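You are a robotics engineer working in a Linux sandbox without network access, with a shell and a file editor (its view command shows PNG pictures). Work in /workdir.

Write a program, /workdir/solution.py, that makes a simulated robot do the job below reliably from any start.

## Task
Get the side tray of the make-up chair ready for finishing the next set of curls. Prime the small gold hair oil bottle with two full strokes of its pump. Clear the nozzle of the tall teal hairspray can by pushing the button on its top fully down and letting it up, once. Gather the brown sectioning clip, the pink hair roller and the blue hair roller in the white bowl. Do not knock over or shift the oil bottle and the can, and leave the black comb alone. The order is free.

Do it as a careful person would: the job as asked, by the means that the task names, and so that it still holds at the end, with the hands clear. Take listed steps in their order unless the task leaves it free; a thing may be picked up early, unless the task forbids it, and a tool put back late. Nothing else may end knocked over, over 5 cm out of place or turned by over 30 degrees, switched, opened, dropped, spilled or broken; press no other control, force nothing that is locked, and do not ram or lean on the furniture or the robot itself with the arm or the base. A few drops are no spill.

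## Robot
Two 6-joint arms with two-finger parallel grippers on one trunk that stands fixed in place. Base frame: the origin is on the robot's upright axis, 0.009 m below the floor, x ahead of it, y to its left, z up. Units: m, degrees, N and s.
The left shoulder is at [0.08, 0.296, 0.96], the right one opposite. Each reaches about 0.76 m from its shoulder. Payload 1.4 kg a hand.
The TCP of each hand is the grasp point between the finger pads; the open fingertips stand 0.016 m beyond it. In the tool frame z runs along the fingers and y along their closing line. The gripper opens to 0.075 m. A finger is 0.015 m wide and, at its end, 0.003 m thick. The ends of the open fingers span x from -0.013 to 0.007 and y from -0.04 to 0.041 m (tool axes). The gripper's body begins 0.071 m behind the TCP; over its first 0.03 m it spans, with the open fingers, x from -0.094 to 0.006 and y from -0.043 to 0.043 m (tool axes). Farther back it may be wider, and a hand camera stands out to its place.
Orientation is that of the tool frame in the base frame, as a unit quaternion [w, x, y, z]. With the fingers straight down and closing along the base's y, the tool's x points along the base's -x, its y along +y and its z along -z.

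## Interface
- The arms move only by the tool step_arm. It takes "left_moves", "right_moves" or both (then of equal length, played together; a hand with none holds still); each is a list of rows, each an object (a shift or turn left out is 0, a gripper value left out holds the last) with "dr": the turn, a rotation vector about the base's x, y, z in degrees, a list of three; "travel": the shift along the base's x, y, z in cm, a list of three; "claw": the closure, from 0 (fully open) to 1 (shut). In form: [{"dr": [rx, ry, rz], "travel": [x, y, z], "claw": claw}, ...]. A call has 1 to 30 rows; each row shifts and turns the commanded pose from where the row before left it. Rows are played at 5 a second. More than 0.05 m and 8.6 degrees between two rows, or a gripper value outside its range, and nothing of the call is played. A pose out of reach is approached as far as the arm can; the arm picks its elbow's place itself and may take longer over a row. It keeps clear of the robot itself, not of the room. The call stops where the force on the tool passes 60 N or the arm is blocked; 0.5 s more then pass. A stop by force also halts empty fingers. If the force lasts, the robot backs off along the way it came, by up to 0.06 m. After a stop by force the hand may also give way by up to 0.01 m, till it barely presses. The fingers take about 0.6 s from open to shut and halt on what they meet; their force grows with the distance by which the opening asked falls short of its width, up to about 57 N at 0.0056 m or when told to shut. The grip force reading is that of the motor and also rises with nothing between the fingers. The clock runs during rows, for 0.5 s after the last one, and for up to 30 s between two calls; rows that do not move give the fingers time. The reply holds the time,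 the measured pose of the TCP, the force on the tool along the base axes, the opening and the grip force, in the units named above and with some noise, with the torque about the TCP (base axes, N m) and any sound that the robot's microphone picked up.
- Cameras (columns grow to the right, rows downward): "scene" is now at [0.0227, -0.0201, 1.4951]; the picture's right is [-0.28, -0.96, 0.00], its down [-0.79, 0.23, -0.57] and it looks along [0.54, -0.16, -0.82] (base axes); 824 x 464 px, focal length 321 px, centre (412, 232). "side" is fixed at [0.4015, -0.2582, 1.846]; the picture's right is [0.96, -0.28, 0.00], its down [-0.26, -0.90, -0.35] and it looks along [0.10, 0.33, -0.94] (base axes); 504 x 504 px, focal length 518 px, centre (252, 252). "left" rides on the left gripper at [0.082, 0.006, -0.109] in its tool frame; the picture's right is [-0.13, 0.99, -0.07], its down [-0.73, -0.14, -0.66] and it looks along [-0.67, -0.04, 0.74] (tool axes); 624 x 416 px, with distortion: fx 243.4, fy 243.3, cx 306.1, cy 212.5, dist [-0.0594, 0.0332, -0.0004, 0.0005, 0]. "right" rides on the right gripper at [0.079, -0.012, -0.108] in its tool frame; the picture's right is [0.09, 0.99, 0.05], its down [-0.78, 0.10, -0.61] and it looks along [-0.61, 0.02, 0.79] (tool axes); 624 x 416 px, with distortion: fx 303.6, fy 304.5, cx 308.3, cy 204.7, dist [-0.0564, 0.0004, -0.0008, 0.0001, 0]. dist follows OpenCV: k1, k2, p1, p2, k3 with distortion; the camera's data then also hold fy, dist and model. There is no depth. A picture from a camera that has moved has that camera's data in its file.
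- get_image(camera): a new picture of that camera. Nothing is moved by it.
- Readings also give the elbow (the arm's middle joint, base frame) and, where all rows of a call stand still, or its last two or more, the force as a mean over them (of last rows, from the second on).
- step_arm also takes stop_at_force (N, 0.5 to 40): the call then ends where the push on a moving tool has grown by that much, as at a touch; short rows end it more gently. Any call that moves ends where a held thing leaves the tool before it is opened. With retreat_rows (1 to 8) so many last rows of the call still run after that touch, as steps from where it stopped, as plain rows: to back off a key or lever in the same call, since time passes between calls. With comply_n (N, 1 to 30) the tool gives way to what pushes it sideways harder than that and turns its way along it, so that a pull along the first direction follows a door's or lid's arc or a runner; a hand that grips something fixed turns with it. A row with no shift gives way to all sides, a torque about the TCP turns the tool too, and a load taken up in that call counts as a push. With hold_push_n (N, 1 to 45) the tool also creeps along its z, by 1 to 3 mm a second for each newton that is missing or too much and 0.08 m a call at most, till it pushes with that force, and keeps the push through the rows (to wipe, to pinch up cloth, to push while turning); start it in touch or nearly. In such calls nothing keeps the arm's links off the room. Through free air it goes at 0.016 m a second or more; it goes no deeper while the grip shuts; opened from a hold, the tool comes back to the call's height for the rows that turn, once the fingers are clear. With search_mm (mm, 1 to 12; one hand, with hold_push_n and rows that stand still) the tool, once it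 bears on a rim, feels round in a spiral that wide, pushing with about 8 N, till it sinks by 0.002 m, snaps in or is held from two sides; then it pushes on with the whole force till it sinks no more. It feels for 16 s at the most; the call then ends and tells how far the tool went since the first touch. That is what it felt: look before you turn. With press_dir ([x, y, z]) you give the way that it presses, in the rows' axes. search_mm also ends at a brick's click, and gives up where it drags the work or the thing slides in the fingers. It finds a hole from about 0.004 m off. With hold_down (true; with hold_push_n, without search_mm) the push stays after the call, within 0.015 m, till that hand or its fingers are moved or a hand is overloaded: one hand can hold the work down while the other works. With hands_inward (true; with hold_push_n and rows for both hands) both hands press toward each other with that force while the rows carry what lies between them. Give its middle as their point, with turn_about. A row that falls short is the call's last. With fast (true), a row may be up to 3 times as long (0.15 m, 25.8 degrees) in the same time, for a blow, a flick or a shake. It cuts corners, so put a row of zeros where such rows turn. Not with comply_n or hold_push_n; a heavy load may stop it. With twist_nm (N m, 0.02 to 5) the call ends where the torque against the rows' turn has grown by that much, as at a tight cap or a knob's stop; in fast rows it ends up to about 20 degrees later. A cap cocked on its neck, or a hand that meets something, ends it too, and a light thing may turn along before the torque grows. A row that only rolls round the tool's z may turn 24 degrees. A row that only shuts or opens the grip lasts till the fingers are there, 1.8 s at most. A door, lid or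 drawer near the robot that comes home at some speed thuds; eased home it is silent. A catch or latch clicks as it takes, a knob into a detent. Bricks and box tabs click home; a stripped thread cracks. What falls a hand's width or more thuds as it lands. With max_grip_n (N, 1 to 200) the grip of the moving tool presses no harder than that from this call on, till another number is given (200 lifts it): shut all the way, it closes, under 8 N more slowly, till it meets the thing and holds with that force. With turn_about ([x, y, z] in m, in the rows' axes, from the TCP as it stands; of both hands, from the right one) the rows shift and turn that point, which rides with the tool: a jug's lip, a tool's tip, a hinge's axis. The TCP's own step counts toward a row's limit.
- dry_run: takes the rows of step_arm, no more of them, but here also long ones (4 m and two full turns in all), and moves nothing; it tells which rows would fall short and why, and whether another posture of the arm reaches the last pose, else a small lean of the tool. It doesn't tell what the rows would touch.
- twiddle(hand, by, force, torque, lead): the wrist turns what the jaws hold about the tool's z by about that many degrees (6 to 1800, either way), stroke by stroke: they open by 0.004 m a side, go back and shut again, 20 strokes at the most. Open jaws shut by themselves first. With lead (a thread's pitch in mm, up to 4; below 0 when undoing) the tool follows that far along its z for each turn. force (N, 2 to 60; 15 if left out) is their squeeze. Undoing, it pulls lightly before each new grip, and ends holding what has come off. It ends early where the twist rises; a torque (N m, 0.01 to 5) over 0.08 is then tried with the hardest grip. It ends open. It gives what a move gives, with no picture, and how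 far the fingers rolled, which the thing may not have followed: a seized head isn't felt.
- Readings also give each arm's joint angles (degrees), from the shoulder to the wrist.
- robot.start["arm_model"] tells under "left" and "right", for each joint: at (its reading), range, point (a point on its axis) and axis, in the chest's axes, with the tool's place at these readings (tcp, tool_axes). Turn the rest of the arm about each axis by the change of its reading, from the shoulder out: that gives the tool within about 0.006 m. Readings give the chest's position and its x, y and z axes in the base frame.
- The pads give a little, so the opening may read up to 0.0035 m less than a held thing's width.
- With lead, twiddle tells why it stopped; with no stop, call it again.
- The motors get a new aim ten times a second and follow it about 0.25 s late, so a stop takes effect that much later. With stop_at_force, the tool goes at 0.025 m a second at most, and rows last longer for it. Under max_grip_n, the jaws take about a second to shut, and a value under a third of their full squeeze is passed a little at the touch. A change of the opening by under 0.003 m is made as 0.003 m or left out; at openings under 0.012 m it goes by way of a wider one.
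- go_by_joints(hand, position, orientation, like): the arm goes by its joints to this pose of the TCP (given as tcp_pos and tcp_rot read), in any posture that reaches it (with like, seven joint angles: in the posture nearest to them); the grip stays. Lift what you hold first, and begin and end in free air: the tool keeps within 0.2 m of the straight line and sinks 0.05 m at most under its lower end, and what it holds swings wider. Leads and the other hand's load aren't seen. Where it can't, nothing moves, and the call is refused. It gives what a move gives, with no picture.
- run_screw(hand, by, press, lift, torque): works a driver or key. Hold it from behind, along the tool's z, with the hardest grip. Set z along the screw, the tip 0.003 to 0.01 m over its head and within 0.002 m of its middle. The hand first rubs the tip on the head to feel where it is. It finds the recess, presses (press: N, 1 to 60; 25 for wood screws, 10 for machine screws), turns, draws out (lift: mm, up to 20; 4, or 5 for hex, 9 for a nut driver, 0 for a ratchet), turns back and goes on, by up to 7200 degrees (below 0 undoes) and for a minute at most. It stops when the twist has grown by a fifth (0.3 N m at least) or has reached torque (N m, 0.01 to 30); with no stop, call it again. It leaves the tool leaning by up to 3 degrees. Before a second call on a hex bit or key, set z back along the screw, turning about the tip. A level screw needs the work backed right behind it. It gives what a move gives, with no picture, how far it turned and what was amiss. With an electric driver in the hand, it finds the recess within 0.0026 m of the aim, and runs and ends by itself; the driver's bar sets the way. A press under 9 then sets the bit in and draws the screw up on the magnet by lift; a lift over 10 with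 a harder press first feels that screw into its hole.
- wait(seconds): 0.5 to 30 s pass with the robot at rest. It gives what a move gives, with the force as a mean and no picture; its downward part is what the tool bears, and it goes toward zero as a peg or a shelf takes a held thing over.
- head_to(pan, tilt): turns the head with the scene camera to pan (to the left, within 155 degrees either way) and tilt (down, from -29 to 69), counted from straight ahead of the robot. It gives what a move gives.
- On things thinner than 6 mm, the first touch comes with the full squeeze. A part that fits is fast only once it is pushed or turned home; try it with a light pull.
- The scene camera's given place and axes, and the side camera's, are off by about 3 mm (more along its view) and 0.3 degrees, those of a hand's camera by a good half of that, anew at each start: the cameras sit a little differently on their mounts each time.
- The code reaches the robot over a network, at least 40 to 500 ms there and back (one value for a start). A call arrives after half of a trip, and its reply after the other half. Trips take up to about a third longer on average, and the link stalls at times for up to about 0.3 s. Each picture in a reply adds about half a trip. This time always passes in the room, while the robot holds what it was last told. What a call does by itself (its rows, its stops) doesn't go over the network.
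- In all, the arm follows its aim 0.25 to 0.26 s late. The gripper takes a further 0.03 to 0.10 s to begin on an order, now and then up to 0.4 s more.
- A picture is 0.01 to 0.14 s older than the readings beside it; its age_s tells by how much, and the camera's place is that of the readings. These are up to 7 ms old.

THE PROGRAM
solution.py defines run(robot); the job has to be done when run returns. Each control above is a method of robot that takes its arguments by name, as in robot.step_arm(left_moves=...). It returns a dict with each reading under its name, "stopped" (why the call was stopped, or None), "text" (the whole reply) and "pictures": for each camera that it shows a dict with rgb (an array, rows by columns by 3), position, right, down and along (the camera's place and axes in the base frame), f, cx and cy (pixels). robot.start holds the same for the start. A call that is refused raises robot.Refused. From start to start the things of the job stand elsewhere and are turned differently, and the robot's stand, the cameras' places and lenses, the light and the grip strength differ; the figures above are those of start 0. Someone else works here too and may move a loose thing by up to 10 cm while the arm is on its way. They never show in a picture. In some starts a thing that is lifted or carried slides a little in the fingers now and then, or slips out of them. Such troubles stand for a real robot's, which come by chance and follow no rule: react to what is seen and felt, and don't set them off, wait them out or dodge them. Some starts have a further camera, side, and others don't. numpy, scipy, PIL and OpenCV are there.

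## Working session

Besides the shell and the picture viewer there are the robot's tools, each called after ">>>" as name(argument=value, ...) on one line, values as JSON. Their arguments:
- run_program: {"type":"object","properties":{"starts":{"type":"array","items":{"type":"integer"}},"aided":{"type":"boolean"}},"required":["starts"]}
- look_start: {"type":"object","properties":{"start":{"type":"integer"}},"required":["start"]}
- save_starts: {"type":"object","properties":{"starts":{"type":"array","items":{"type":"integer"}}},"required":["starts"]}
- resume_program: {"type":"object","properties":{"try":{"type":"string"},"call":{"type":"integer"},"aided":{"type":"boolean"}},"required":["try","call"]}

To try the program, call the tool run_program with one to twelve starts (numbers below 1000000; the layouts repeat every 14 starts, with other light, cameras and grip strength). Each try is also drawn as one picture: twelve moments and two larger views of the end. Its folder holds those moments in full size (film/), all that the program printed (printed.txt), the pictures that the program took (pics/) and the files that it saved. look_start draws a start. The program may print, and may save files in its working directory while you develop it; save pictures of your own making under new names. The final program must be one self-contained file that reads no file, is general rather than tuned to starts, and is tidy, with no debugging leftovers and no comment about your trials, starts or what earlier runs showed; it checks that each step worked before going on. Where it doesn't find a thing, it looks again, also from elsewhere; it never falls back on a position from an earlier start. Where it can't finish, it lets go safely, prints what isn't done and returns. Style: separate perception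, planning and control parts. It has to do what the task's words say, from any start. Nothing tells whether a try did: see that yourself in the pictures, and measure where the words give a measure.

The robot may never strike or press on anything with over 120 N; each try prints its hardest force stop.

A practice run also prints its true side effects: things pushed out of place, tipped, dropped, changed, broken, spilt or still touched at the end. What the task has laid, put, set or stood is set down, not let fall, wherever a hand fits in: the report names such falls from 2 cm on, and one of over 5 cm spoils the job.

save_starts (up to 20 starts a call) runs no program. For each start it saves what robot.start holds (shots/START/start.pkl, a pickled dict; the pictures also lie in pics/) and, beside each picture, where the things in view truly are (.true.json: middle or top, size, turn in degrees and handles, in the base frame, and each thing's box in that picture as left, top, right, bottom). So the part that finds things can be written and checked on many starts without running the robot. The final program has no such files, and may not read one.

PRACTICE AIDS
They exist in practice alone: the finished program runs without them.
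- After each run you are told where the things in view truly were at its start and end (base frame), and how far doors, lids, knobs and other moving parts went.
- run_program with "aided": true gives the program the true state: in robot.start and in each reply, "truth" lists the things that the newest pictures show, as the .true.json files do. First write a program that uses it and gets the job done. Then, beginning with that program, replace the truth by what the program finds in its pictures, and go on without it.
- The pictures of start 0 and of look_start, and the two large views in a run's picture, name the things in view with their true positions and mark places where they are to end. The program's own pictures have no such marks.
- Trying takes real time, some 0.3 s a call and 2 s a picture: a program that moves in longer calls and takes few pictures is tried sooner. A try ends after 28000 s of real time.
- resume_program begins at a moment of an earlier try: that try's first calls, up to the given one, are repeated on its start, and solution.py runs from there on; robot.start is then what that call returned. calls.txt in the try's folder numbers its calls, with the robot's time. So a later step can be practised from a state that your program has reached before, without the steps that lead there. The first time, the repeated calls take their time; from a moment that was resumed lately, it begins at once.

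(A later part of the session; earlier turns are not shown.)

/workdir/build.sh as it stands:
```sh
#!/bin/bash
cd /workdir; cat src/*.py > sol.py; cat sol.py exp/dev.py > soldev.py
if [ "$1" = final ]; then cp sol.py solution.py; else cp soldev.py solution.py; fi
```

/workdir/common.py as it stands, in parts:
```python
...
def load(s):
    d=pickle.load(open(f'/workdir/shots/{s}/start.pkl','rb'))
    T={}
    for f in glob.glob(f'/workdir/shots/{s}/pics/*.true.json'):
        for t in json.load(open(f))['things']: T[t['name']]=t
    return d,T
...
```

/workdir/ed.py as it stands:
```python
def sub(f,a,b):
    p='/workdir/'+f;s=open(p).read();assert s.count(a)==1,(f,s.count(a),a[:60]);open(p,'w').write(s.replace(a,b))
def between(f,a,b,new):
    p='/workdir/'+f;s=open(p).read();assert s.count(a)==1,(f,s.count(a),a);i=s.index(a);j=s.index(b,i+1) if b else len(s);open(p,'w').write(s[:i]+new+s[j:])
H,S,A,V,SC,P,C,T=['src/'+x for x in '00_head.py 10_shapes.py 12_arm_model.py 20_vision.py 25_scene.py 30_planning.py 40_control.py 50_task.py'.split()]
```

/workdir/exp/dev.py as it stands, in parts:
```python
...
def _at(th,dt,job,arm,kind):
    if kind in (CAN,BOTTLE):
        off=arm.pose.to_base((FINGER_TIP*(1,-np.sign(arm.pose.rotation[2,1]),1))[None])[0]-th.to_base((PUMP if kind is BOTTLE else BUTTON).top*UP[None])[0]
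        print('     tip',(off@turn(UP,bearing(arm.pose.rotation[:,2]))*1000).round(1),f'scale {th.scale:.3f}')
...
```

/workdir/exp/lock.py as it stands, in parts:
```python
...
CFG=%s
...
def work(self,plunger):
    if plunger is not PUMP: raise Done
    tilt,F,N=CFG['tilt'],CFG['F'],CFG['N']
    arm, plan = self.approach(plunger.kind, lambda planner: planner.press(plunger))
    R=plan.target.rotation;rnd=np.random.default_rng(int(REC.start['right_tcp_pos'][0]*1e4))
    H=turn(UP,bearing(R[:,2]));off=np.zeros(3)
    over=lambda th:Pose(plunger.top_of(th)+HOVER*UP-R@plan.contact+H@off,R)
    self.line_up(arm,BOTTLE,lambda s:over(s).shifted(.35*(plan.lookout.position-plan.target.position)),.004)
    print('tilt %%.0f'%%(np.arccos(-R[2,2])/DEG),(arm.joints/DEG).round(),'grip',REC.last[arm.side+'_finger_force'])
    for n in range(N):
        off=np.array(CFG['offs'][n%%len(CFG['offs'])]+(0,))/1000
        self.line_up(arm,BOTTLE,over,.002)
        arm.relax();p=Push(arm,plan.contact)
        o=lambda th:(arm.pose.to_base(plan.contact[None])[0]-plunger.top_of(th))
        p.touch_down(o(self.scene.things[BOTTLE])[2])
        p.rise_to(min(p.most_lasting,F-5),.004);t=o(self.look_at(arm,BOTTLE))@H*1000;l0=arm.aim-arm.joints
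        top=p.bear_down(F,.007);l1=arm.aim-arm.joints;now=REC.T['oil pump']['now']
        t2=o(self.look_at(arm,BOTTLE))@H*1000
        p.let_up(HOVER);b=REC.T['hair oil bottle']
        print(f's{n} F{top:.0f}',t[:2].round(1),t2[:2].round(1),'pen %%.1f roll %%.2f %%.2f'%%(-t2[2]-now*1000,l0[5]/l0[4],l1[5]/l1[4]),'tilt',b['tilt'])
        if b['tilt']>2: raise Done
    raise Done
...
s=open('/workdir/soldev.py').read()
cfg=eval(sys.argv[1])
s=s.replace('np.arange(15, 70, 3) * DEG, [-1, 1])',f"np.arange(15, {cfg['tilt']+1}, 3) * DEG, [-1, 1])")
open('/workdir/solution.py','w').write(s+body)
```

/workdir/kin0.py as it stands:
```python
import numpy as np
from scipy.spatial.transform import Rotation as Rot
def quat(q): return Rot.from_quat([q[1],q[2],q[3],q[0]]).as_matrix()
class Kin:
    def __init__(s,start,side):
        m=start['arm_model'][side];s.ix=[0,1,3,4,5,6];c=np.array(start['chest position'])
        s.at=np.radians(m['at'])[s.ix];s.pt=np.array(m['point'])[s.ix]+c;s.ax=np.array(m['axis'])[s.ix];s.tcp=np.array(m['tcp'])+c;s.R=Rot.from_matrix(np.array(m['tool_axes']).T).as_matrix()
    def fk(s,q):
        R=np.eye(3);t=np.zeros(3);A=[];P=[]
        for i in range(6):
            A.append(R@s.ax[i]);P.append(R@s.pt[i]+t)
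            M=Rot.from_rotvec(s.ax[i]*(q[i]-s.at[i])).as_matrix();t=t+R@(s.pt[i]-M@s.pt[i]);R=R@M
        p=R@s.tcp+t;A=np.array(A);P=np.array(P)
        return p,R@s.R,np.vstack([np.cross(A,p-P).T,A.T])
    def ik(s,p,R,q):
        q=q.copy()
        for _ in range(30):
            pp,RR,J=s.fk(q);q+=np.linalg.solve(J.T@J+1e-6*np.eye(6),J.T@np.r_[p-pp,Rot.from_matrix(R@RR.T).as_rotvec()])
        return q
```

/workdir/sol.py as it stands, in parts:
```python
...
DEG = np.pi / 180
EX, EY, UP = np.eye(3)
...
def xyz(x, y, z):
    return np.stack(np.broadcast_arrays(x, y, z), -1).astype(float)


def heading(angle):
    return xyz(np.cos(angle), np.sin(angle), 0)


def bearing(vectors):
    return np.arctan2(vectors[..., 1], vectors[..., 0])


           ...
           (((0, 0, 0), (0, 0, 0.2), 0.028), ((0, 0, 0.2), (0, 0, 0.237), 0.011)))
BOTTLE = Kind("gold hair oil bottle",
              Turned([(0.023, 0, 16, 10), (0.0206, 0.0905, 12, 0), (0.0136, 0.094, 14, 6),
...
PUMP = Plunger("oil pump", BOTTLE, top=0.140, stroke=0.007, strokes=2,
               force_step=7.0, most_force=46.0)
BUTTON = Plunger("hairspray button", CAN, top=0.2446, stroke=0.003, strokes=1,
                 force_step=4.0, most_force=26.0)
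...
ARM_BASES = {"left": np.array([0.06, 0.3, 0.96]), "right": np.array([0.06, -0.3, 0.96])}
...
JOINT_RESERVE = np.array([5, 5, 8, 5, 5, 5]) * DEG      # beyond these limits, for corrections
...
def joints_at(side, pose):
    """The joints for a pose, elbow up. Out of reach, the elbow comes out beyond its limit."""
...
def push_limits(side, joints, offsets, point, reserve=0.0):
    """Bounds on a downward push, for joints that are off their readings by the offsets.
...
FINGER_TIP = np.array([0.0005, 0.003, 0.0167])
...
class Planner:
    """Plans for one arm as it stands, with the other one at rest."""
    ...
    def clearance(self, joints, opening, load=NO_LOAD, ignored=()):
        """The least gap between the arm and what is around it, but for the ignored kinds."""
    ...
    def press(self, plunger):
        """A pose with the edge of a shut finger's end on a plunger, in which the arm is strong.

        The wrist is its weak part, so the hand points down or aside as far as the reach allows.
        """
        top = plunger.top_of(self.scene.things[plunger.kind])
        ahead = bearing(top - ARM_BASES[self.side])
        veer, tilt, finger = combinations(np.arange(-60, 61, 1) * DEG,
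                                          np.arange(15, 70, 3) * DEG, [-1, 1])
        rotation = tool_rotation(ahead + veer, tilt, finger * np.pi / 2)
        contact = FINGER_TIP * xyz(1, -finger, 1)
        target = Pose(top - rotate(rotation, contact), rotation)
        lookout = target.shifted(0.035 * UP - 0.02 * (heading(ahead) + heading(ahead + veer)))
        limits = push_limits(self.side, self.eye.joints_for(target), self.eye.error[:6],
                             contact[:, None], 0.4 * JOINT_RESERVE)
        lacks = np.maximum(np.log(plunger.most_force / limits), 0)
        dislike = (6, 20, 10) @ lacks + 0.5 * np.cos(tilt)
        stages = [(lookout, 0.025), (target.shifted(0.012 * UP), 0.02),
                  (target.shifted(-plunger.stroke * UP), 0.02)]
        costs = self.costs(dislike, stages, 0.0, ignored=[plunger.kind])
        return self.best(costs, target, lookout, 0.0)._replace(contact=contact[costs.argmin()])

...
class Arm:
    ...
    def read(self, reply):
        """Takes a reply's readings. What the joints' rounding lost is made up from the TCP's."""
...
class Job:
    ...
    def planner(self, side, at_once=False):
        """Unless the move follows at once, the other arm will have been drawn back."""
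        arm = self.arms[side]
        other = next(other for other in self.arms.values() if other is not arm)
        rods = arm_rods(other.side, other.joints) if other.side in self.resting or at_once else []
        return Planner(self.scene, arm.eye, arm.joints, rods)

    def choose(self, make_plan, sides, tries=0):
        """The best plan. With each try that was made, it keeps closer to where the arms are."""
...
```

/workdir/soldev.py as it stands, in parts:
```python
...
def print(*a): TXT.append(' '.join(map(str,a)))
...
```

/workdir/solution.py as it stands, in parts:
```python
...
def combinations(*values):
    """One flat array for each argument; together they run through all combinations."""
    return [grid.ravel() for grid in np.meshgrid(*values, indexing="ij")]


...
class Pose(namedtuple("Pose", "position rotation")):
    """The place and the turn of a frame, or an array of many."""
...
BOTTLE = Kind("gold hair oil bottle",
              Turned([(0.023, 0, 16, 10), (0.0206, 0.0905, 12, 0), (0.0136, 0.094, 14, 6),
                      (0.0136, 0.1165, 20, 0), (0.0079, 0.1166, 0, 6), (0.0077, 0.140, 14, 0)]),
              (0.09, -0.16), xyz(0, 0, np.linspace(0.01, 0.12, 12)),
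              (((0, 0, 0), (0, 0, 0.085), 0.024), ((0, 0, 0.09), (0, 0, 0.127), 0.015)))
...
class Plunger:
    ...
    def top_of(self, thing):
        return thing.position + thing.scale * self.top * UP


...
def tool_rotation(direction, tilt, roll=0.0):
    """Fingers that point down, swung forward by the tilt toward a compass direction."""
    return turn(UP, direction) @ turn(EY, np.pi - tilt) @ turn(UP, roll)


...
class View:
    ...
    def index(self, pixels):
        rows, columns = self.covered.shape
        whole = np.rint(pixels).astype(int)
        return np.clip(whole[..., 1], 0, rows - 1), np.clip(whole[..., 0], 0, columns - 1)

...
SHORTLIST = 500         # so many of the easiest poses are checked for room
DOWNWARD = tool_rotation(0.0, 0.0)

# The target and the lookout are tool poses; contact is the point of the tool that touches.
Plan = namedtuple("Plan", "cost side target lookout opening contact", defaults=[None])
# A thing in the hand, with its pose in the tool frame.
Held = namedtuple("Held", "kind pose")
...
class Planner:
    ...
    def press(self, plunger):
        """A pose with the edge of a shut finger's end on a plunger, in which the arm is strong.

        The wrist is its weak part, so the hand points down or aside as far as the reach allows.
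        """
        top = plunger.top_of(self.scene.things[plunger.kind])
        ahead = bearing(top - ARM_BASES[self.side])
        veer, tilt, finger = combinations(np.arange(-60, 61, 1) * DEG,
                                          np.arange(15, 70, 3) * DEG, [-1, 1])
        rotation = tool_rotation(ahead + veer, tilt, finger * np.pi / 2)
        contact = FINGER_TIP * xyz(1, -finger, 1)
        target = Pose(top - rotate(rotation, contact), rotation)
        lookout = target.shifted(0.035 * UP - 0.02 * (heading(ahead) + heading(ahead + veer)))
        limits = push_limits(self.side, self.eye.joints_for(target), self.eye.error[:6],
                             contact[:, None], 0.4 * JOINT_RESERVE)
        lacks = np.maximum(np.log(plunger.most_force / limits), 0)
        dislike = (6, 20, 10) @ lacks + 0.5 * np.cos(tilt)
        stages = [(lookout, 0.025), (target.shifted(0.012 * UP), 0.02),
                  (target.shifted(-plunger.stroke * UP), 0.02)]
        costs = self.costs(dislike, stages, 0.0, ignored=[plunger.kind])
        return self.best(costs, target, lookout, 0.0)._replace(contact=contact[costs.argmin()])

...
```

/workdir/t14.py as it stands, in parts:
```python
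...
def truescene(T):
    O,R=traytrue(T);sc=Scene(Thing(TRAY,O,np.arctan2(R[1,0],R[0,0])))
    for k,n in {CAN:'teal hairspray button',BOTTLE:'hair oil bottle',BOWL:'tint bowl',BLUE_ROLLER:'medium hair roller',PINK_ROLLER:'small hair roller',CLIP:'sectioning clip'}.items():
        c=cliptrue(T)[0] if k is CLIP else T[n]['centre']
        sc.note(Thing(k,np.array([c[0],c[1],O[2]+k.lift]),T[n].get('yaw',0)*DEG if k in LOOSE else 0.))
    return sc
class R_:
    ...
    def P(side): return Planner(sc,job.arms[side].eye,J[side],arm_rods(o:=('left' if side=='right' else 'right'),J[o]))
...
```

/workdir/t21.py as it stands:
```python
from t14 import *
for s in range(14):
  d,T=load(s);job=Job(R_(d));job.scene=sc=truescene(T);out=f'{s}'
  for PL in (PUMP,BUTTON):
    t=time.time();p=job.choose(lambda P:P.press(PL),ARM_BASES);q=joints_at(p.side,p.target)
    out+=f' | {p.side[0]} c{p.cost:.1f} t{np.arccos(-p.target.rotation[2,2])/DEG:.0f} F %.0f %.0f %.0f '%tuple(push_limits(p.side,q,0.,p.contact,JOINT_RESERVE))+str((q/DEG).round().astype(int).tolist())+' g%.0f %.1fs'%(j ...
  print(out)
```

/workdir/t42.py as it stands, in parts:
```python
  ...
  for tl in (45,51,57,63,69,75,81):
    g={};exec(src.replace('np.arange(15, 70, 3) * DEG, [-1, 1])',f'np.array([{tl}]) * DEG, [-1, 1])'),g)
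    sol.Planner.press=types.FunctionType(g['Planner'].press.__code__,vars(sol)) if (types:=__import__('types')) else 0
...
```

```bash
cd /workdir && cat src/25_scene.py
```

```text
class Scene:
    """Where the tray and the things on it were last seen, and how surely.

    A thing is missing if it has not been found yet or is no longer seen where it was.
    """

    def __init__(self, tray):
        self.tray = tray
        self.things, self.doubts = {}, {TRAY: spread(*[1e-5] * 5)}
        self.missing = set(STANDING + LOOSE)
        self.bars = dict.fromkeys(self.missing, SURE_SCORE)     # the score that ends a search
        self.hunches = {}                   # the best match below that, as its score and the thing

    def others(self, *kinds):
        return [thing for kind, thing in self.things.items() if kind not in kinds]

    def bowl_holds(self, thing):
        if thing is None or thing.kind not in LOOSE or BOWL not in self.things:
            return False
        offset = thing.position - self.things[BOWL].position
        return norm(offset[:2]) < 0.045 and offset[2] < BOWL_HEIGHTS[-1] + 0.005

    def in_bowl(self, kind):
        return self.bowl_holds(self.things.get(kind))

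    def note(self, thing):
        """Enters a thing that was newly found or put down. A bowl takes its contents along."""
        if thing.kind is BOWL:
            for kind in list(filter(self.in_bowl, LOOSE)):
                shift = thing.position - self.things[BOWL].position
                self.things[kind] = self.things[kind].changed(np.append(shift, (0, 0)))
        self.things[thing.kind] = thing
        height_doubt = 0.005 if self.in_bowl(thing.kind) else 1e-5
        self.doubts[thing.kind] = spread(0.004, 0.004, height_doubt, 0.12, 0.015)
        self.missing.discard(thing.kind)

    def lose(self, kind):
        """Marks a thing as missing. It may have been mistaken, so the next search is stricter."""
        if kind not in self.missing:
            self.missing.add(kind)
            self.hunches.pop(kind, None)
            self.bars[kind] = min(self.bars[kind] + 0.06, 0.8)

    def search(self, view, kinds):
        """Looks in a picture for those of the kinds that are missing; gives the ones found."""
        view.balance(self.tray)
        wanted = [kind for kind in kinds if kind in self.missing]
        for kind in wanted:
            if self.in_bowl(kind):
                middle = self.things[BOWL].position + 0.025 * UP
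                self.weigh(*search_tray(view, kind, self.tray, self.others(*LOOSE), middle),
                           SEEN_SCORE)
            if kind in self.missing:
                self.weigh(*search_tray(view, kind, self.tray, self.others(*self.missing)),
                           self.bars[kind])
        return set(wanted) - self.missing

    def weigh(self, thing, score, bar):
        """Accepts a match or keeps it as a hunch. A hunch never takes a thing out of the bowl."""
        if score >= bar:
            self.note(thing)
        elif thing and score > self.hunches.get(thing.kind, [HUNCH_SCORE])[0]:
            if self.bowl_holds(thing) or not self.in_bowl(thing.kind):
                self.hunches[thing.kind] = score, thing

    def reconsider(self, view, kind):
        """Searches a close view around a thing, which from afar may be matched end for end."""
        view.balance(self.tray)
        old, others = self.things[kind], self.others(kind, *self.missing)
        thing, score = search_tray(view, kind, self.tray, others, near=old.position)
        if score > max(SEEN_SCORE, match_score(view, old, others) + 0.04):
            self.note(thing)

    def confirm(self, view, fitted, doubts):
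        """Takes over the fitted things that the picture bears out; gives their kinds."""
        view.balance(self.tray)
        seen = set()
        for thing, doubt in zip(fitted, doubts):
            score, share = edge_score(view, thing, fitted, slack=2)
            if self.in_bowl(thing.kind) or thing.kind in self.missing:
                score = match_score(view, thing, self.others(*LOOSE), slack=2)
            if score >= SEEN_SCORE:
                self.things[thing.kind] = thing
                self.doubts[thing.kind] = doubt + spread(0.0015, 0.0015, 0, 0.04, 0)
                self.missing.discard(thing.kind)
                seen.add(thing.kind)
            elif share > 0.5 and score < 0.9 * SEEN_SCORE:
                self.lose(thing.kind)
        return seen


class HandEye:
    """Learns from a hand's pictures how far the hand is from where its joints read.

    The error is an offset of each of the six joints and a shift of the whole arm.
    """

    def __init__(self, side, joints, opening, picture):
        self.side, self.joints = side, joints
        self.error = np.zeros(9)
        # The joints' offsets are of some degrees, yet the TCP is off by far less than that implies.
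        arms = levers(side, self.joints, np.zeros(3))
        offsets = np.linalg.inv(np.eye(6) / (3 * DEG) ** 2 + arms @ arms.T / 0.009 ** 2)
        self.covariance = block_diag(offsets, spread(0.004, 0.004, 0.006))
        self.located = False
        view = View(picture)
        self.given_mount = pose_at(side, joints).inverted().carrying(Pose(view.eye, view.axes))
        self.mount = self.fitted_mount(view, opening)

    def fitted_mount(self, view, opening):
        """The camera's place on the hand, shifted till the fingers show where they should."""
        lines = [along_lines(edge, 0.003) for edge in both_fingers(FINGER_EDGE, opening)]
        fingers = Thing(Kind("fingers", Wire(*map(np.vstack, zip(*lines)))), np.zeros(3))
        fit = fit_outlines(lambda shift: (view.placed(*self.given_mount.shifted(shift)), [fingers]),
                           spread(0.0015, 0.0015, 0.0015), (3, 2, 1.4, 1))
        return self.given_mount.shifted(fit.values)

    def true_pose(self, joints, change=0.0):
        error = self.error + change
        return pose_at(self.side, joints + error[..., :6]).shifted(error[..., 6:])

    def joints_for(self, pose):
        """The joint readings at which the hand truly has this pose."""
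        return joints_at(self.side, pose.shifted(-self.error[6:])) - self.error[:6]

    def balls(self, joints, opening, load=NO_LOAD):
        centres, radii = arm_balls(self.side, joints + self.error[:6], opening, load)
        return centres + self.error[6:], radii

    def camera(self, change=0.0):
        return self.true_pose(self.joints, change).carrying(self.mount)

    def read_pose(self, view):
        """The hand's pose as the joints read it when a picture was taken."""
        return Pose(view.eye, view.axes).carrying(self.given_mount.inverted())

    def take(self, view, joints, opening, load):
        """A new view placed where the camera is thought to be, with hand and load covered."""
        play = np.array([0.3, 0.2, 0.2, 0.3, 0.3, 0.3]) * DEG
        self.covariance[:6, :6] += spread(*(play + 0.035 * np.abs(joints - self.joints)))
        self.joints = joints
        view = view.placed(*self.mount)
        for hull in (*both_fingers(FINGER_HULL, opening), PALM_HULL):
            view.cover_hull(hull)
        view.cover_balls(load[:, :3], load[:, 3] + 0.003)
        return view.placed(*self.camera())

    def likely_changes(self, view, things):
        """A coarse random search for changes of the error that lay the outlines on edges."""
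        points, ahead = [], []
        for thing in things:
            own, tangents, visible = thing.kind.shape.outline(thing.to_own(view.eye))
            visible = visible & ~screened(view, thing.to_base(own), thing, things)
            points.append(thing.to_base(own[visible]))
            ahead.append(thing.to_base((own + 1e-4 * tangents)[visible]))
        points, ahead = np.vstack(points), np.vstack(ahead)
        centred = view.placed(np.zeros(3), np.eye(3))
        random = np.random.default_rng(0)
        best = np.zeros((1, 9))
        for count, size, slack in ((400, 1.2, 4), (400, 0.4, 2)) if self.located else (
                (5000, 1.1, 7), (2000, 0.3, 4), (1500, 0.12, 2)):
            changes = best[np.arange(count) % len(best)]
            changes = changes + size * random.multivariate_normal(np.zeros(9), self.covariance, count)
            cameras = self.camera(changes)
            pixels, normals = centred.project_lines(cameras.to_own(points), cameras.to_own(ahead))
            scores = dot(view.edge_at(pixels, normals, slack) - 0.3, view.shows(pixels))
            scores -= 0.5 * dot(changes @ np.linalg.inv(self.covariance), changes)
            best = changes[np.argsort(-scores)[:count // 50]]
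        return best[:1]

    def learn(self, view, scene):
        """Fits the hand and the known things to a view at once; gives the kinds seen."""
        things = [*scene.things.values(), scene.tray]

        def arrange(values):
            return (view.placed(*self.camera(values[:9])),
                    [thing.changed(c) for thing, c in zip(things, values[9:].reshape(-1, 5))])

        doubt = block_diag(self.covariance, *(scene.doubts[thing.kind] for thing in things))
        firsts = [None] + [np.pad(change, (0, len(doubt) - 9))
                           for change in self.likely_changes(view, things)]
        fit = max((fit_outlines(arrange, doubt, (3.5, 2.5, 1.7, 1.2, 1), first) for first in firsts),
                  key=lambda result: result.support)
        fitted_view, fitted = arrange(fit.values)
        scores = [edge_score(fitted_view, thing, fitted, slack=2)[0] for thing in fitted]
        if sum(score >= SEEN_SCORE for score in scores) < (1 if self.located else 3):
            return set()
        self.error, self.covariance = self.error + fit.values[:9], fit.covariance[:9, :9]
        self.located = True
        doubts = [fit.covariance[i:i + 5, i:i + 5] for i in range(9, len(doubt), 5)]
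        return scene.confirm(fitted_view, fitted[:-1], doubts)
```

```bash
cd /workdir && python - <<'E'
s=open('exp/lock.py').read()
s=s.replace('''s=s.replace('np.arange(15, 70, 3) * DEG, [-1, 1])',f"np.arange(15, {cfg['tilt']+1}, 3) * DEG, [-1, 1])")''',
'''s=s.replace('np.arange(15, 70, 3) * DEG, [-1, 1])',f"np.array([{cfg['tilt']}]) * DEG, [-1, 1])")
b=cfg.get('back',0)/1000
s=s.replace('FINGER_TIP = np.array([0.0005, 0.003, 0.0167])',f'FINGER_TIP = np.array([{0.0005-.1*b}, {0.003+.258*b}, {0.0167-b}])')
s=s.replace('        contact = FINGER_TIP * xyz(1, -finger, 1)\\n',f'        contact = FINGER_TIP * xyz(1, -finger, 1)\\n        top = top + {cfg.get("rim",0)/1000} * heading(ahead + veer)\\n')
open('/workdir/solx.py','w').write(s)''')
s=s.replace("+(0,))/1000","+(0,))/1000+CFG.get('rim',0)/1000*EX")
s=s.replace("'tilt',b['tilt'])","'tilt',b['tilt'],b['centre'][:2],Fm)").replace("l0=arm.aim-arm.joints","l0=arm.aim-arm.joints;Fm=np.round(REC.last[arm.side+'_mean force'])")
open('exp/lock.py','w').write(s)
E
cat > t43.py <<'E'
from t14 import *
import sol,re,types
src=open('sol.py').read()
for s in (0,1,2,11):
  d,T=load(s)
  for tl,b,rim in ((69,0,0),(75,.007,0),(78,.010,-.0075),(81,.010,-.0075),(81,.007,-.0075),(84,.007,-.0075)):
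    x=src.replace('np.arange(15, 70, 3) * DEG, [-1, 1])',f'np.array([{tl}]) * DEG, [-1, 1])')
    x=x.replace('        contact = FINGER_TIP * xyz(1, -finger, 1)\n',f'        contact = np.array([{0.0005-.1*b}, {0.003+.258*b}, {0.0167-b}]) * xyz(1, -finger, 1)\n        top = top + {rim} * heading(ahead + veer)\n')
    g={};exec(x,g)
    sol.Planner.press=types.FunctionType(g['Planner'].press.__code__,vars(sol))
    job=Job(R_(d));job.scene=truescene(T)
    try:p=job.choose(lambda P:P.press(PUMP),ARM_BASES)
    except Trouble: print(s,tl,'-');continue
    q=joints_at(p.side,p.target)
    print(s,f'{p.side[0]} c{p.cost:.1f} t{tl} {b} F %.0f %.0f %.0f '%tuple(push_limits(p.side,q,0.,p.contact,JOINT_RESERVE))+str((q/DEG).round().astype(int).tolist()),'head %.0f'%(bearing(p.target.rotation[:,2])/DEG),T['hair oil bottle']['yaw']-90)
E
OMP_NUM_THREADS=1 python t43.py; python exp/lock.py "dict(tilt=81,F=41,N=8,back=9,rim=-7.5,offs=[(0,0),(2,-2),(-2,2),(2,2),(-2,-2)])"
```

```text
0 r c5.2 t69 0 F 22 46 98 [2, 70, 39, 18, -53, 59] head 61 37.0
0 r c4.9 t75 0.007 F 23 46 94 [2, 72, 41, 6, -58, 65] head 63 37.0
0 r c4.6 t78 0.01 F 24 49 92 [2, 73, 42, 1, -61, 67] head 65 37.0
0 r c4.5 t81 0.01 F 25 49 90 [1, 74, 42, -6, -64, 71] head 66 37.0
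0 r c4.4 t81 0.007 F 25 51 87 [1, 75, 40, -4, -65, 70] head 67 37.0
0 r c4.3 t84 0.007 F 26 51 83 [1, 77, 40, -12, -67, 76] head 68 37.0
1 r c4.3 t69 0 F 25 46 135 [-15, 54, 68, 6, -55, 56] head 47 37.0
1 r c3.9 t75 0.007 F 27 47 126 [-15, 62, 57, 8, -65, 55] head 55 37.0
1 r c3.7 t78 0.01 F 29 51 126 [-16, 63, 60, 1, -68, 58] head 56 37.0
1 r c3.5 t81 0.01 F 30 60 123 [-16, 64, 61, -7, -71, 63] head 57 37.0
1 r c3.5 t81 0.007 F 30 58 124 [-16, 64, 61, -6, -71, 63] head 57 37.0
1 r c3.2 t84 0.007 F 32 71 118 [-16, 66, 60, -14, -74, 68] head 59 37.0
2 r c12.8 t69 0 F 19 34 83 [8, 74, 34, 11, -43, 69] head 55 36.0
2 r c12.4 t75 0.007 F 19 34 78 [8, 77, 35, 1, -47, 73] head 57 36.0
2 r c11.1 t78 0.01 F 20 36 73 [7, 79, 32, -2, -51, 75] head 60 36.0
2 r c10.9 t81 0.01 F 20 37 70 [6, 81, 32, -8, -53, 78] head 61 36.0
2 r c10.8 t81 0.007 F 21 36 72 [6, 80, 34, -9, -53, 78] head 61 36.0
2 r c10.6 t84 0.007 F 21 37 67 [6, 82, 33, -15, -55, 81] head 62 36.0
11 r c4.1 t69 0 F 26 46 143 [-4, 52, 74, 3, -56, 56] head 58 32.0
11 r c3.7 t75 0.007 F 28 46 135 [-4, 60, 64, 4, -65, 54] head 66 32.0
11 r c3.5 t78 0.01 F 30 53 137 [-5, 60, 68, -5, -68, 59] head 66 32.0
11 r c3.2 t81 0.01 F 31 59 131 [-5, 62, 67, -10, -71, 63] head 68 32.0
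11 r c3.2 t81 0.007 F 31 60 134 [-6, 61, 69, -13, -70, 64] head 67 32.0
11 r c2.9 t84 0.007 F 33 71 126 [-6, 64, 66, -18, -74, 68] head 70 32.0
```

>>> run_program(starts=[43], aided=true)

```text
start 43: the program ran to its end; ended at 320 s after 151 calls; force stops 0; side effects: spilled 8 ml or g; the hand isn't clear of hair oil pump; picture: runs/035_start43/film.png
truly, at the start (base frame, m): oil pump middle [0.659, -0.279, 0.907], slid to -0.0 (shut 0.0, open 0.007); teal hairspray button middle [0.68, -0.218, 1.014], slid to -0.0 (shut 0.0, open 0.003); sectioning clip middle [0.491, -0.01, 0.783], turned 142.0 degrees; tint bowl middle [0.556, -0.159, 0.807], turned 97.0 degrees; small hair roller middle [0.452, -0.113, 0.79], turned 97.0 degrees; medium hair roller middle [0.396, -0.054, 0.794], turned 97.0 degrees; hair oil bottle middle [0.657, -0.281, 0.836], turned 127.0 degrees; firm hold hairspray can middle [0.68, -0.218, 0.89], turned 69.0 degrees; brown clip jaw middle [0.497, 0.0, 0.783], turned to -0.0 degrees (shut 0.0, open 32.0); tail comb middle [0.61, -0.047, 0.779], turned 137.0 degrees
truly, at the end (base frame, m): oil pump middle [0.639, -0.274, 0.907], slid to -0.0 (shut 0.0, open 0.007); teal hairspray button middle [0.68, -0.218, 1.014], slid to -0.0 (shut 0.0, open 0.003); sectioning clip middle [0.491, -0.01, 0.783], turned 142.0 degrees; tint bowl middle [0.556, -0.159, 0.807], turned 97.0 degrees; small hair roller middle [0.452, -0.113, 0.79], turned 97.0 degrees; medium hair roller middle [0.396, -0.054, 0.794], turned 97.0 degrees; firm hold hairspray can middle [0.68, -0.218, 0.89], turned 69.0 degrees; hair oil bottle middle [0.637, -0.276, 0.836], turned 129.0 degrees; tail comb middle [0.61, -0.047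, 0.779], turned 137.0 degrees; brown clip jaw middle [0.497, 0.0, 0.783], turned to -0.0 degrees (shut 0.0, open 32.0)
truly, parts that move: oil pump slides from 0 (shut) to 7 (open) mm: -0 at the start, -0 to 7 on the way, -0 at the end; teal hairspray button slides from 0 (shut) to 3 (open) mm: -0 at the start, -0 to -0 on the way, -0 at the end; brown clip jaw turns from 0 (shut) to 32 (open) degrees: -0 at the start, -0 to -0 on the way, -0 at the end
tilt 81 [-16.  62.  61.  -3. -70.  59.] grip 0.1
s0 F41 [-7.1  0.1] [-7.1  0. ] pen 0.8 roll -0.50 -0.48 tilt 0 [0.655, -0.28] [ 1. -0. 29.]
s1 F41 [-5.3 -1.7] [-5.2 -1.6] pen 1.0 roll -0.55 -0.59 tilt 0 [0.653, -0.279] [-3.  2. 31.]
s2 F41 [-8.4  3. ] [-8.5  3. ] pen 0.8 roll -0.50 -0.47 tilt 0 [0.651, -0.279] [ 1.  0. 29.]
s3 F41 [-5.8  4.3] [-5.9  4.3] pen 0.9 roll -0.48 -0.45 tilt 0 [0.648, -0.278] [ 1.  0. 30.]
s4 F41 [-9.6 -3.3] [-9.6 -3.3] pen 0.9 roll -0.48 -0.50 tilt 0 [0.645, -0.278] [ 5. -1. 29.]
s5 F41 [-8.  -0.9] [-8.2 -0.9] pen 0.8 roll -0.48 -0.43 tilt 0 [0.643, -0.277] [-0.  1. 30.]
s6 F41 [-5.1 -1.3] [-5.1 -1.2] pen 0.8 roll -0.50 -0.52 tilt 0 [0.638, -0.276] [ 0.  1. 29.]
s7 F41 [-10.2   1. ] [-10.2   1.2] pen 0.7 roll -0.46 -0.45 tilt 0 [0.637, -0.276] [ 3. -0. 30.]
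The tray is ready.
```

```bash
cd /workdir && cat > bt.py <<'E'
import pickle,sys
L=pickle.load(open(f'runs/{sys.argv[1]}/log.pkl','rb'))
for i in range(int(sys.argv[2]),int(sys.argv[3])):
    n,k,o=L[i]
    if n=='step_arm':
        sd='right' if 'right_moves' in k else 'left'
        T={t['name']:t for t in o.get('truth',[])}
        b=T.get('hair oil bottle',{});p=T.get('oil pump',{})
        print(i,len(k[sd+'_moves']),[round(x) for x in o.get(sd+'_mean force',[])],o[sd+'_tcp_pos'],b.get('centre'),b.get('tilt'),p.get('now'))
E
python bt.py 035_start43 12 52
```

```text
12 5 [0, -1, 2] [0.654, -0.287, 0.9258] [0.657, -0.281, 0.836] 0 -0.0
13 5 [-7, 2, 2] [0.6537, -0.2864, 0.918] [0.657, -0.28, 0.836] 0 -0.0
14 23 [1, 0, 29] [0.6518, -0.2876, 0.8933] [0.656, -0.28, 0.836] 0 0.007
16 14 [2, -1, 23] [0.6527, -0.2873, 0.9009] [0.656, -0.28, 0.836] 0 0.007
18 20 [8, -2, -3] [0.652, -0.2866, 0.9196] [0.655, -0.28, 0.836] 0 -0.0
19 5 [4, -1, -2] [0.6526, -0.2865, 0.9202] [0.655, -0.28, 0.836] 0 -0.0
20 5 [2, -1, -2] [0.6526, -0.2861, 0.9238] [0.655, -0.28, 0.836] 0 -0.0
21 5 [2, 0, -3] [0.6526, -0.2867, 0.9289] [0.655, -0.28, 0.836] 0 -0.0
22 4 [-7, 2, 1] [0.656, -0.2871, 0.9368] [0.655, -0.28, 0.836] 0 -0.0
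23 5 [-8, 2, 1] [0.6566, -0.287, 0.9309] [0.655, -0.28, 0.836] 0 -0.0
24 4 [-7, 2, 2] [0.6569, -0.2874, 0.9279] [0.655, -0.28, 0.836] 0 -0.0
25 4 [2, -1, 1] [0.6565, -0.2867, 0.9263] [0.655, -0.28, 0.836] 0 -0.0
27 4 [4, -2, 0] [0.6548, -0.2857, 0.9226] [0.655, -0.28, 0.836] 0 -0.0
28 4 [6, -3, -1] [0.6545, -0.2856, 0.9219] [0.655, -0.28, 0.836] 0 -0.0
29 4 [-6, 3, -1] [0.6551, -0.2855, 0.9256] [0.655, -0.28, 0.836] 0 -0.0
30 4 [0, 0, -1] [0.655, -0.2858, 0.9253] [0.655, -0.28, 0.836] 0 -0.0
31 4 [7, -2, -1] [0.6554, -0.2858, 0.9251] [0.655, -0.28, 0.836] 0 -0.0
33 3 [-1, 0, 0] [0.6549, -0.2855, 0.9233] [0.655, -0.28, 0.836] 0 -0.0
34 5 [-2, 1, 1] [0.6546, -0.286, 0.9223] [0.655, -0.28, 0.836] 0 -0.0
35 5 [-3, 0, 2] [0.6554, -0.2858, 0.9231] [0.655, -0.28, 0.836] 0 -0.0
36 5 [0, -1, 2] [0.6551, -0.2862, 0.92] [0.655, -0.28, 0.836] 0 -0.0
37 5 [-2, 0, 2] [0.6543, -0.2863, 0.9178] [0.655, -0.28, 0.836] 0 -0.0
38 24 [-3, 2, 31] [0.6524, -0.2868, 0.893] [0.654, -0.28, 0.836] 0 0.007
40 13 [1, -1, 26] [0.6528, -0.2861, 0.8987] [0.654, -0.28, 0.836] 0 0.007
42 23 [6, -2, -2] [0.654, -0.2862, 0.9242] [0.653, -0.279, 0.836] 0 -0.0
43 5 [0, 0, -1] [0.6522, -0.2859, 0.922] [0.653, -0.279, 0.836] 0 -0.0
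44 5 [-1, 1, -1] [0.6536, -0.2863, 0.925] [0.653, -0.279, 0.836] 0 -0.0
45 4 [11, -3, -3] [0.6492, -0.2869, 0.9258] [0.653, -0.279, 0.836] 0 -0.0
47 4 [7, -2, -2] [0.6475, -0.2874, 0.9273] [0.653, -0.279, 0.836] 0 -0.0
48 4 [3, 0, -1] [0.6476, -0.2881, 0.9275] [0.653, -0.279, 0.836] 0 -0.0
50 3 [0, 0, 0] [0.6466, -0.2872, 0.9255] [0.653, -0.279, 0.836] 0 -0.0
51 5 [-6, 2, 1] [0.6462, -0.2866, 0.9237] [0.653, -0.279, 0.836] 0 -0.0
```

>>> run_program(starts=[42,28], aided=true)

```text
start 42: the program ran to its end; ended at 302 s after 152 calls; force stops 0; side effects: spilled 9 ml or g; the hand isn't clear of hair oil pump; picture: runs/036_start42/film.png
truly, at the start (base frame, m): oil pump middle [0.682, -0.103, 0.908], slid to -0.0 (shut 0.0, open 0.007); teal hairspray button middle [0.703, -0.042, 1.014], slid to -0.0 (shut 0.0, open 0.003); sectioning clip middle [0.514, 0.134, 0.784], turned 90.0 degrees; tint bowl middle [0.579, 0.017, 0.808], turned 97.0 degrees; small hair roller middle [0.475, 0.063, 0.791], turned 97.0 degrees; medium hair roller middle [0.419, 0.121, 0.795], turned 97.0 degrees; brown clip jaw middle [0.525, 0.135, 0.784], turned to -0.0 degrees (shut 0.0, open 32.0); tail comb middle [0.632, 0.129, 0.779], turned 137.0 degrees; hair oil bottle middle [0.68, -0.105, 0.836], turned 127.0 degrees; firm hold hairspray can middle [0.703, -0.042, 0.891], turned 69.0 degrees
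truly, at the end (base frame, m): oil pump middle [0.673, -0.104, 0.908], slid to -0.0 (shut 0.0, open 0.007); teal hairspray button middle [0.703, -0.042, 1.014], slid to -0.0 (shut 0.0, open 0.003); sectioning clip middle [0.514, 0.134, 0.784], turned 90.0 degrees; tint bowl middle [0.579, 0.017, 0.808], turned 97.0 degrees; small hair roller middle [0.475, 0.063, 0.791], turned 97.0 degrees; medium hair roller middle [0.419, 0.121, 0.795], turned 97.0 degrees; firm hold hairspray can middle [0.703, -0.042, 0.891], turned 69.0 degrees; hair oil bottle middle [0.671, -0.106, 0.836], turned 126.0 degrees; tail comb middle [0.632, 0.129, 0.779], turned 137.0 degrees; brown clip jaw middle [0.525, 0.135, 0.784], turned to -0.0 degrees (shut 0.0, open 32.0)
truly, parts that move: oil pump slides from 0 (shut) to 7 (open) mm: -0 at the start, -0 to 3.8 on the way, -0 at the end; teal hairspray button slides from 0 (shut) to 3 (open) mm: -0 at the start, -0 to -0 on the way, -0 at the end; brown clip jaw turns from 0 (shut) to 32 (open) degrees: -0 at the start, -0 to -0 on the way, -0 at the end
tilt 81 [  2.  71.  44.  -5. -63.  73.] grip 25.3
s0 F41 [-7.4  1.8] [-7.5  1.8] pen 1.3 roll -0.66 -0.61 tilt 0 [0.679, -0.105] [ 3.  0. 25.]
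s1 F41 [-5.5 -3.4] [-5.6 -3.3] pen 1.3 roll -0.67 -0.78 tilt 0 [0.678, -0.105] [-2.  0. 25.]
s2 F41 [-8.8  3.5] [-8.8  3.4] pen 1.4 roll -0.61 -0.67 tilt 0 [0.677, -0.105] [ 3. -0. 25.]
s3 F41 [-5.8  4.8] [-6.   4.9] pen 1.3 roll -0.68 -0.77 tilt 0 [0.675, -0.106] [-2.  1. 26.]
s4 F41 [-11.6  -2.1] [-11.6  -2.1] pen 1.4 roll -0.72 -0.74 tilt 0 [0.675, -0.106] [ 3.  0. 25.]
s5 F41 [-8.   3.2] [-8.1  3.3] pen 1.3 roll -0.69 -0.76 tilt 0 [0.674, -0.106] [ 4.  1. 25.]
s6 F41 [-5.7 -1.1] [-5.8 -1. ] pen 1.4 roll -0.77 -0.93 tilt 0 [0.672, -0.106] [ 2.  0. 25.]
s7 F41 [-11.5   4. ] [-11.3   3.9] pen 1.4 roll -0.67 -0.79 tilt 0 [0.671, -0.106] [ 5.  1. 25.]
The tray is ready.

start 28: the program ran to its end; ended at 369 s after 167 calls; force stops 0; side effects: spilled 8 ml or g; the hand isn't clear of hair oil pump; picture: runs/036_start28/film.png
truly, at the start (base frame, m): oil pump middle [0.682, -0.103, 0.908], slid to -0.0 (shut 0.0, open 0.007); teal hairspray button middle [0.703, -0.042, 1.014], slid to -0.0 (shut 0.0, open 0.003); sectioning clip middle [0.514, 0.134, 0.784], turned 90.0 degrees; tint bowl middle [0.579, 0.017, 0.808], turned 97.0 degrees; small hair roller middle [0.475, 0.063, 0.791], turned 97.0 degrees; medium hair roller middle [0.419, 0.121, 0.795], turned 97.0 degrees; brown clip jaw middle [0.525, 0.135, 0.784], turned to -0.0 degrees (shut 0.0, open 32.0); tail comb middle [0.632, 0.129, 0.779], turned 137.0 degrees; hair oil bottle middle [0.68, -0.105, 0.836], turned 127.0 degrees; firm hold hairspray can middle [0.703, -0.042, 0.891], turned 69.0 degrees
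truly, at the end (base frame, m): oil pump middle [0.682, -0.105, 0.908], slid to -0.0 (shut 0.0, open 0.007); teal hairspray button middle [0.703, -0.042, 1.014], slid to -0.0 (shut 0.0, open 0.003); sectioning clip middle [0.514, 0.134, 0.784], turned 90.0 degrees; tint bowl middle [0.579, 0.017, 0.808], turned 97.0 degrees; small hair roller middle [0.475, 0.063, 0.791], turned 97.0 degrees; medium hair roller middle [0.419, 0.121, 0.795], turned 97.0 degrees; firm hold hairspray can middle [0.703, -0.042, 0.891], turned 69.0 degrees; hair oil bottle middle [0.68, -0.107, 0.836], turned 126.0 degrees; tail comb middle [0.632, 0.129, 0.779], turned 137.0 degrees; brown clip jaw middle [0.525, 0.135, 0.784], turned to -0.0 degrees (shut 0.0, open 32.0)
truly, parts that move: oil pump slides from 0 (shut) to 7 (open) mm: -0 at the start, -0 to 7 on the way, -0 at the end; teal hairspray button slides from 0 (shut) to 3 (open) mm: -0 at the start, -0 to -0 on the way, -0 at the end; brown clip jaw turns from 0 (shut) to 32 (open) degrees: -0 at the start, -0 to -0 on the way, -0 at the end
tilt 81 [  2.  71.  45.  -5. -62.  73.] grip 0.1
s0 F41 [-7.4  2. ] [-7.3  2.1] pen 0.6 roll -0.66 -0.71 tilt 0 [0.68, -0.105] [ 1.  0. 25.]
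s1 F41 [-6.3 -1.5] [-6.4 -1.5] pen 0.7 roll -0.66 -0.76 tilt 0 [0.68, -0.105] [ 2.  1. 25.]
s2 F41 [-9.4  5. ] [-9.5  5. ] pen 0.7 roll -0.61 -0.63 tilt 0 [0.68, -0.105] [ 0. -0. 25.]
s3 F41 [-5.7  3. ] [-5.7  3. ] pen 0.6 roll -0.66 -0.66 tilt 0 [0.68, -0.106] [-1.  0. 25.]
s4 F41 [-11.   -1.2] [-11.   -1.1] pen 0.7 roll -0.66 -0.77 tilt 0 [0.68, -0.106] [-2.  0. 25.]
s5 F41 [-9.6  2. ] [-9.6  1.9] pen 0.6 roll -0.59 -0.57 tilt 0 [0.68, -0.106] [ 0. -0. 25.]
s6 F41 [-6.5 -0.9] [-6.5 -0.9] pen 0.7 roll -0.63 -0.69 tilt 0 [0.68, -0.106] [ 0.  0. 25.]
s7 F41 [-9.   4.1] [-8.9  4. ] pen 0.7 roll -0.59 -0.63 tilt 0 [0.68, -0.107] [ 2. -0. 25.]
The tray is ready.
```

```bash
cd /workdir && cat > t43.py <<'E'
from t14 import *
import sol,re,types
src=open('sol.py').read()
for s in range(14):
  d,T=load(s);out=f'{s}'
  for PL,tl,b,rim in ((PUMP,'15,18,21,24,27,30,33,36,39',0,0),(PUMP,'81,84',.009,-.0075),(BUTTON,'81,84',.009,-.0085)):
    x=src.replace('np.arange(15, 70, 3) * DEG, [-1, 1])',f'np.array([{tl}]) * DEG, [-1, 1])').replace('np.arange(-60, 61, 1)','np.arange(-75, 76, 1)')
    x=x.replace('        contact = FINGER_TIP * xyz(1, -finger, 1)\n',f'        contact = np.array([{0.0005-.1*b}, {0.003+.258*b}, {0.0167-b}]) * xyz(1, -finger, 1)\n        top = top + {rim} * heading(ahead + veer)\n')
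    g={};exec(x,g)
    sol.Planner.press=types.FunctionType(g['Planner'].press.__code__,vars(sol))
    job=Job(R_(d));job.scene=truescene(T)
    try:p=job.choose(lambda P:P.press(PL),ARM_BASES)
    except Trouble: out+=' | -';continue
    q=joints_at(p.side,p.target)
    out+=f' | {p.side[0]} c{p.cost:.1f} t{np.arccos(-p.target.rotation[2,2])/DEG:.0f} F %.0f %.0f %.0f '%tuple(push_limits(p.side,q,0.,p.contact,JOINT_RESERVE))+str((q/DEG).round().astype(int).tolist()).replace(',','')+' g%.0f'%(job.planner(p.side).clearance(q[None],0.,ignored=[PL.kind])[0]*1000)
  print(out)
E
OMP_NUM_THREADS=1 python t43.py
```

```text
0 | r c12.3 t39 F 19 34 48 [11 61 36 45 -8 80] g33 | r c4.3 t84 F 26 49 86 [1 76 43 -14 -66 77] g29 | r c2.4 t84 F 19 32 100 [8 66 40 -7 -48 83] g41
1 | r c4.3 t39 F 25 53 64 [-9 59 39 52 -25 55] g33 | r c3.2 t84 F 32 70 117 [-16 67 60 -14 -74 69] g36 | r c0.8 t84 F 26 46 136 [-9 56 59 -11 -63 78] g45
2 | - | r c10.7 t84 F 21 37 66 [6 83 32 -14 -55 81] g20 | l c4.1 t84 F 15 26 82 [-13 69 36 -8 34 -86] g28
3 | r c1.6 t15 F 39 80 84 [8 57 37 74 -9 55] g23 | r c1.7 t84 F 41 66 179 [-6 53 93 -30 -76 66] g33 | r c0.7 t84 F 26 38 147 [-1 42 89 -30 -56 81] g45
4 | r c0.8 t18 F 46 73 176 [-19 54 40 77 -16 30] g28 | r c1.5 t84 F 43 64 216 [-33 45 104 -33 -76 65] g35 | r c0.7 t81 F 26 36 141 [15 23 113 -31 53 -78] g45
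5 | r c2.3 t18 F 35 64 64 [20 56 38 71 -9 60] g28 | r c2.0 t84 F 39 71 169 [6 54 89 -30 -74 68] g35 | r c0.7 t84 F 26 38 145 [14 42 88 -29 -56 81] g45
6 | r c0.8 t21 F 46 67 176 [-14 54 40 78 -19 23] g30 | r c1.5 t84 F 43 64 220 [-27 45 105 -33 -76 65] g35 | r c0.7 t81 F 26 36 141 [22 24 113 -31 52 -78] g45
7 | r c0.9 t15 F 44 80 166 [17 55 37 77 -11 42] g22 | r c1.5 t84 F 42 63 201 [2 48 99 -30 -76 64] g34 | r c0.7 t81 F 26 38 142 [11 32 100 -27 -54 77] g45
8 | r c1.8 t15 F 39 64 64 [-13 54 38 75 -8 60] g29 | r c1.8 t84 F 41 66 185 [-27 50 93 -28 -76 66] g36 | r c0.7 t81 F 26 37 139 [18 32 98 -25 54 -77] g45
9 | r c0.6 t24 F 46 60 213 [5 34 77 58 -21 29] g23 | r c1.0 t84 F 46 64 279 [-9 37 121 -42 -76 65] g33 | r c0.7 t81 F 26 36 142 [-3 21 117 -33 -52 78] g45
10 | r c2.6 t24 F 34 65 65 [0 56 37 68 -16 51] g33 | r c2.1 t84 F 38 70 167 [-12 54 85 -26 -75 67] g37 | r c0.7 t81 F 26 39 137 [-3 38 88 -20 -56 77] g45
11 | r c4.0 t39 F 27 49 73 [2 60 38 54 -28 48] g34 | r c2.9 t84 F 33 72 125 [-6 65 66 -18 -74 68] g36 | r c0.8 t84 F 26 46 133 [1 57 59 -12 -63 78] g45
12 | l c3.9 t39 F 27 49 71 [-34 59 38 55 -29 48] g31 | l c2.9 t84 F 33 72 129 [-41 63 67 -17 -74 68] g33 | l c0.7 t81 F 26 39 137 [-33 40 84 -18 -56 76] g45
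13 | r c0.6 t24 F 46 60 213 [3 33 76 59 -21 29] g31 | r c1.0 t84 F 46 65 282 [-11 36 121 -41 -76 65] g35 | r c0.7 t81 F 26 35 141 [-1 17 121 -33 -52 78] g45
```

```bash
cd /workdir && python - <<'E'
from ed import *
sub(A,'''FINGER_TIP = np.array([0.0005, 0.003, 0.0167])
''','''FINGER_TIP = np.array([0.0005, 0.003, 0.0167])
FINGER_BACK = np.array([0.0, 0.0035, 0.0137])
''')
sub(P,'''DOWNWARD = tool_rotation(0.0, 0.0)
''','''DOWNWARD = tool_rotation(0.0, 0.0)
# The point of a finger that pushes on a plunger, and the hand's tilts in degrees that suit it.
# The pump takes a hard push, which the finger's flat back spreads; an edge could dig in or skid.
PUSH_STYLES = {PUMP: (FINGER_BACK, [81]), BUTTON: (FINGER_TIP, range(15, 70, 3))}
''')
between(P,'''        """A pose with the edge of a shut''','''        target = Pose(top - rotate''','''        """A pose with the lower of the shut fingers on a plunger, in which the arm is strong.

        The wrist is its weak part, so the hand points aside as far as the reach allows.
        """
        top = plunger.top_of(self.scene.things[plunger.kind])
        ahead = bearing(top - ARM_BASES[self.side])
        point, tilts = PUSH_STYLES[plunger]
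        veer, tilt, finger = combinations(np.arange(-75, 76) * DEG, np.array(tilts) * DEG, [-1, 1])
        rotation = tool_rotation(ahead + veer, tilt, finger * np.pi / 2)
        contact = point * xyz(1, -finger, 1)
''')
sub('exp/dev.py','(FINGER_TIP*(1,','(PUSH_STYLES[PUMP if kind is BOTTLE else BUTTON][0]*(1,')
s=open('exp/lock.py').read()
s=s[:s.index('cfg=eval')]+"open('/workdir/solution.py','w').write(s+body)\n"
open('exp/lock.py','w').write(s)
E
./build.sh; OMP_NUM_THREADS=1 python t21.py;  python exp/lock.py "dict(tilt=81,F=43,N=5,offs=[(0,0),(2,-2),(-2,2),(2,2),(-2,-2)])"
```

```text
0 | r c4.6 t81 F 25 48 88 [1, 75, 42, -6, -64, 71] g30 0.1s | r c3.2 t69 F 17 27 63 [11, 59, 39, 17, -31, 76] g45 0.3s
1 | r c3.5 t81 F 30 58 122 [-16, 64, 61, -7, -71, 63] g35 0.1s | r c1.3 t69 F 23 45 86 [-8, 57, 39, 30, -53, 60] g45 0.2s
2 | r c11.6 t81 F 20 36 69 [6, 81, 32, -8, -53, 78] g22 0.1s | l c7.7 t69 F 14 22 55 [-17, 62, 37, 13, 13, -85] g45 0.1s
3 | r c2.3 t81 F 37 48 182 [-5, 51, 90, -17, -74, 57] g31 0.1s | r c0.7 t63 F 26 40 96 [0, 52, 47, 40, -53, 48] g45 0.3s
4 | r c2.2 t81 F 38 49 221 [-33, 43, 103, -22, -74, 58] g33 0.1s | r c0.6 t30 F 26 43 43 [4, 32, 59, 61, 11, -70] g45 0.2s
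5 | r c2.4 t81 F 36 52 172 [7, 52, 87, -18, -73, 60] g34 0.1s | r c0.7 t69 F 26 45 112 [14, 47, 60, 23, -56, 55] g45 0.4s
6 | r c2.2 t81 F 38 49 225 [-27, 43, 104, -23, -74, 57] g34 0.1s | r c0.7 t33 F 26 48 48 [12, 32, 61, 58, 16, -64] g45 0.2s
7 | r c2.2 t81 F 37 48 206 [3, 46, 98, -20, -74, 57] g33 0.1s | r c0.6 t42 F 26 50 54 [17, 42, 49, 57, -28, 53] g45 0.4s
8 | r c2.4 t81 F 37 48 187 [-27, 49, 90, -15, -74, 57] g35 0.1s | r c0.7 t42 F 26 49 49 [12, 44, 44, 59, 28, -53] g45 0.2s
9 | r c1.8 t81 F 40 50 262 [-8, 35, 120, -31, -73, 58] g31 0.1s | r c0.6 t42 F 26 51 68 [4, 26, 74, 47, -27, 55] g45 0.4s
10 | r c2.5 t81 F 35 55 172 [-11, 52, 86, -18, -71, 62] g35 0.1s | r c0.7 t54 F 26 42 63 [0, 51, 39, 54, -43, 48] g45 0.3s
11 | r c3.3 t81 F 31 57 130 [-5, 62, 67, -10, -71, 63] g34 0.1s | r c1.4 t69 F 23 45 88 [2, 58, 40, 28, -53, 60] g45 0.3s
12 | l c3.3 t81 F 31 57 134 [-41, 61, 68, -10, -71, 63] g32 0.1s | l c0.7 t63 F 26 40 86 [0, 53, 41, 45, 53, -48] g36 0.3s
13 | r c1.8 t81 F 40 50 262 [-10, 34, 120, -30, -73, 58] g33 0.1s | r c0.6 t42 F 26 50 68 [6, 22, 79, 46, -27, 56] g45 0.4s
```

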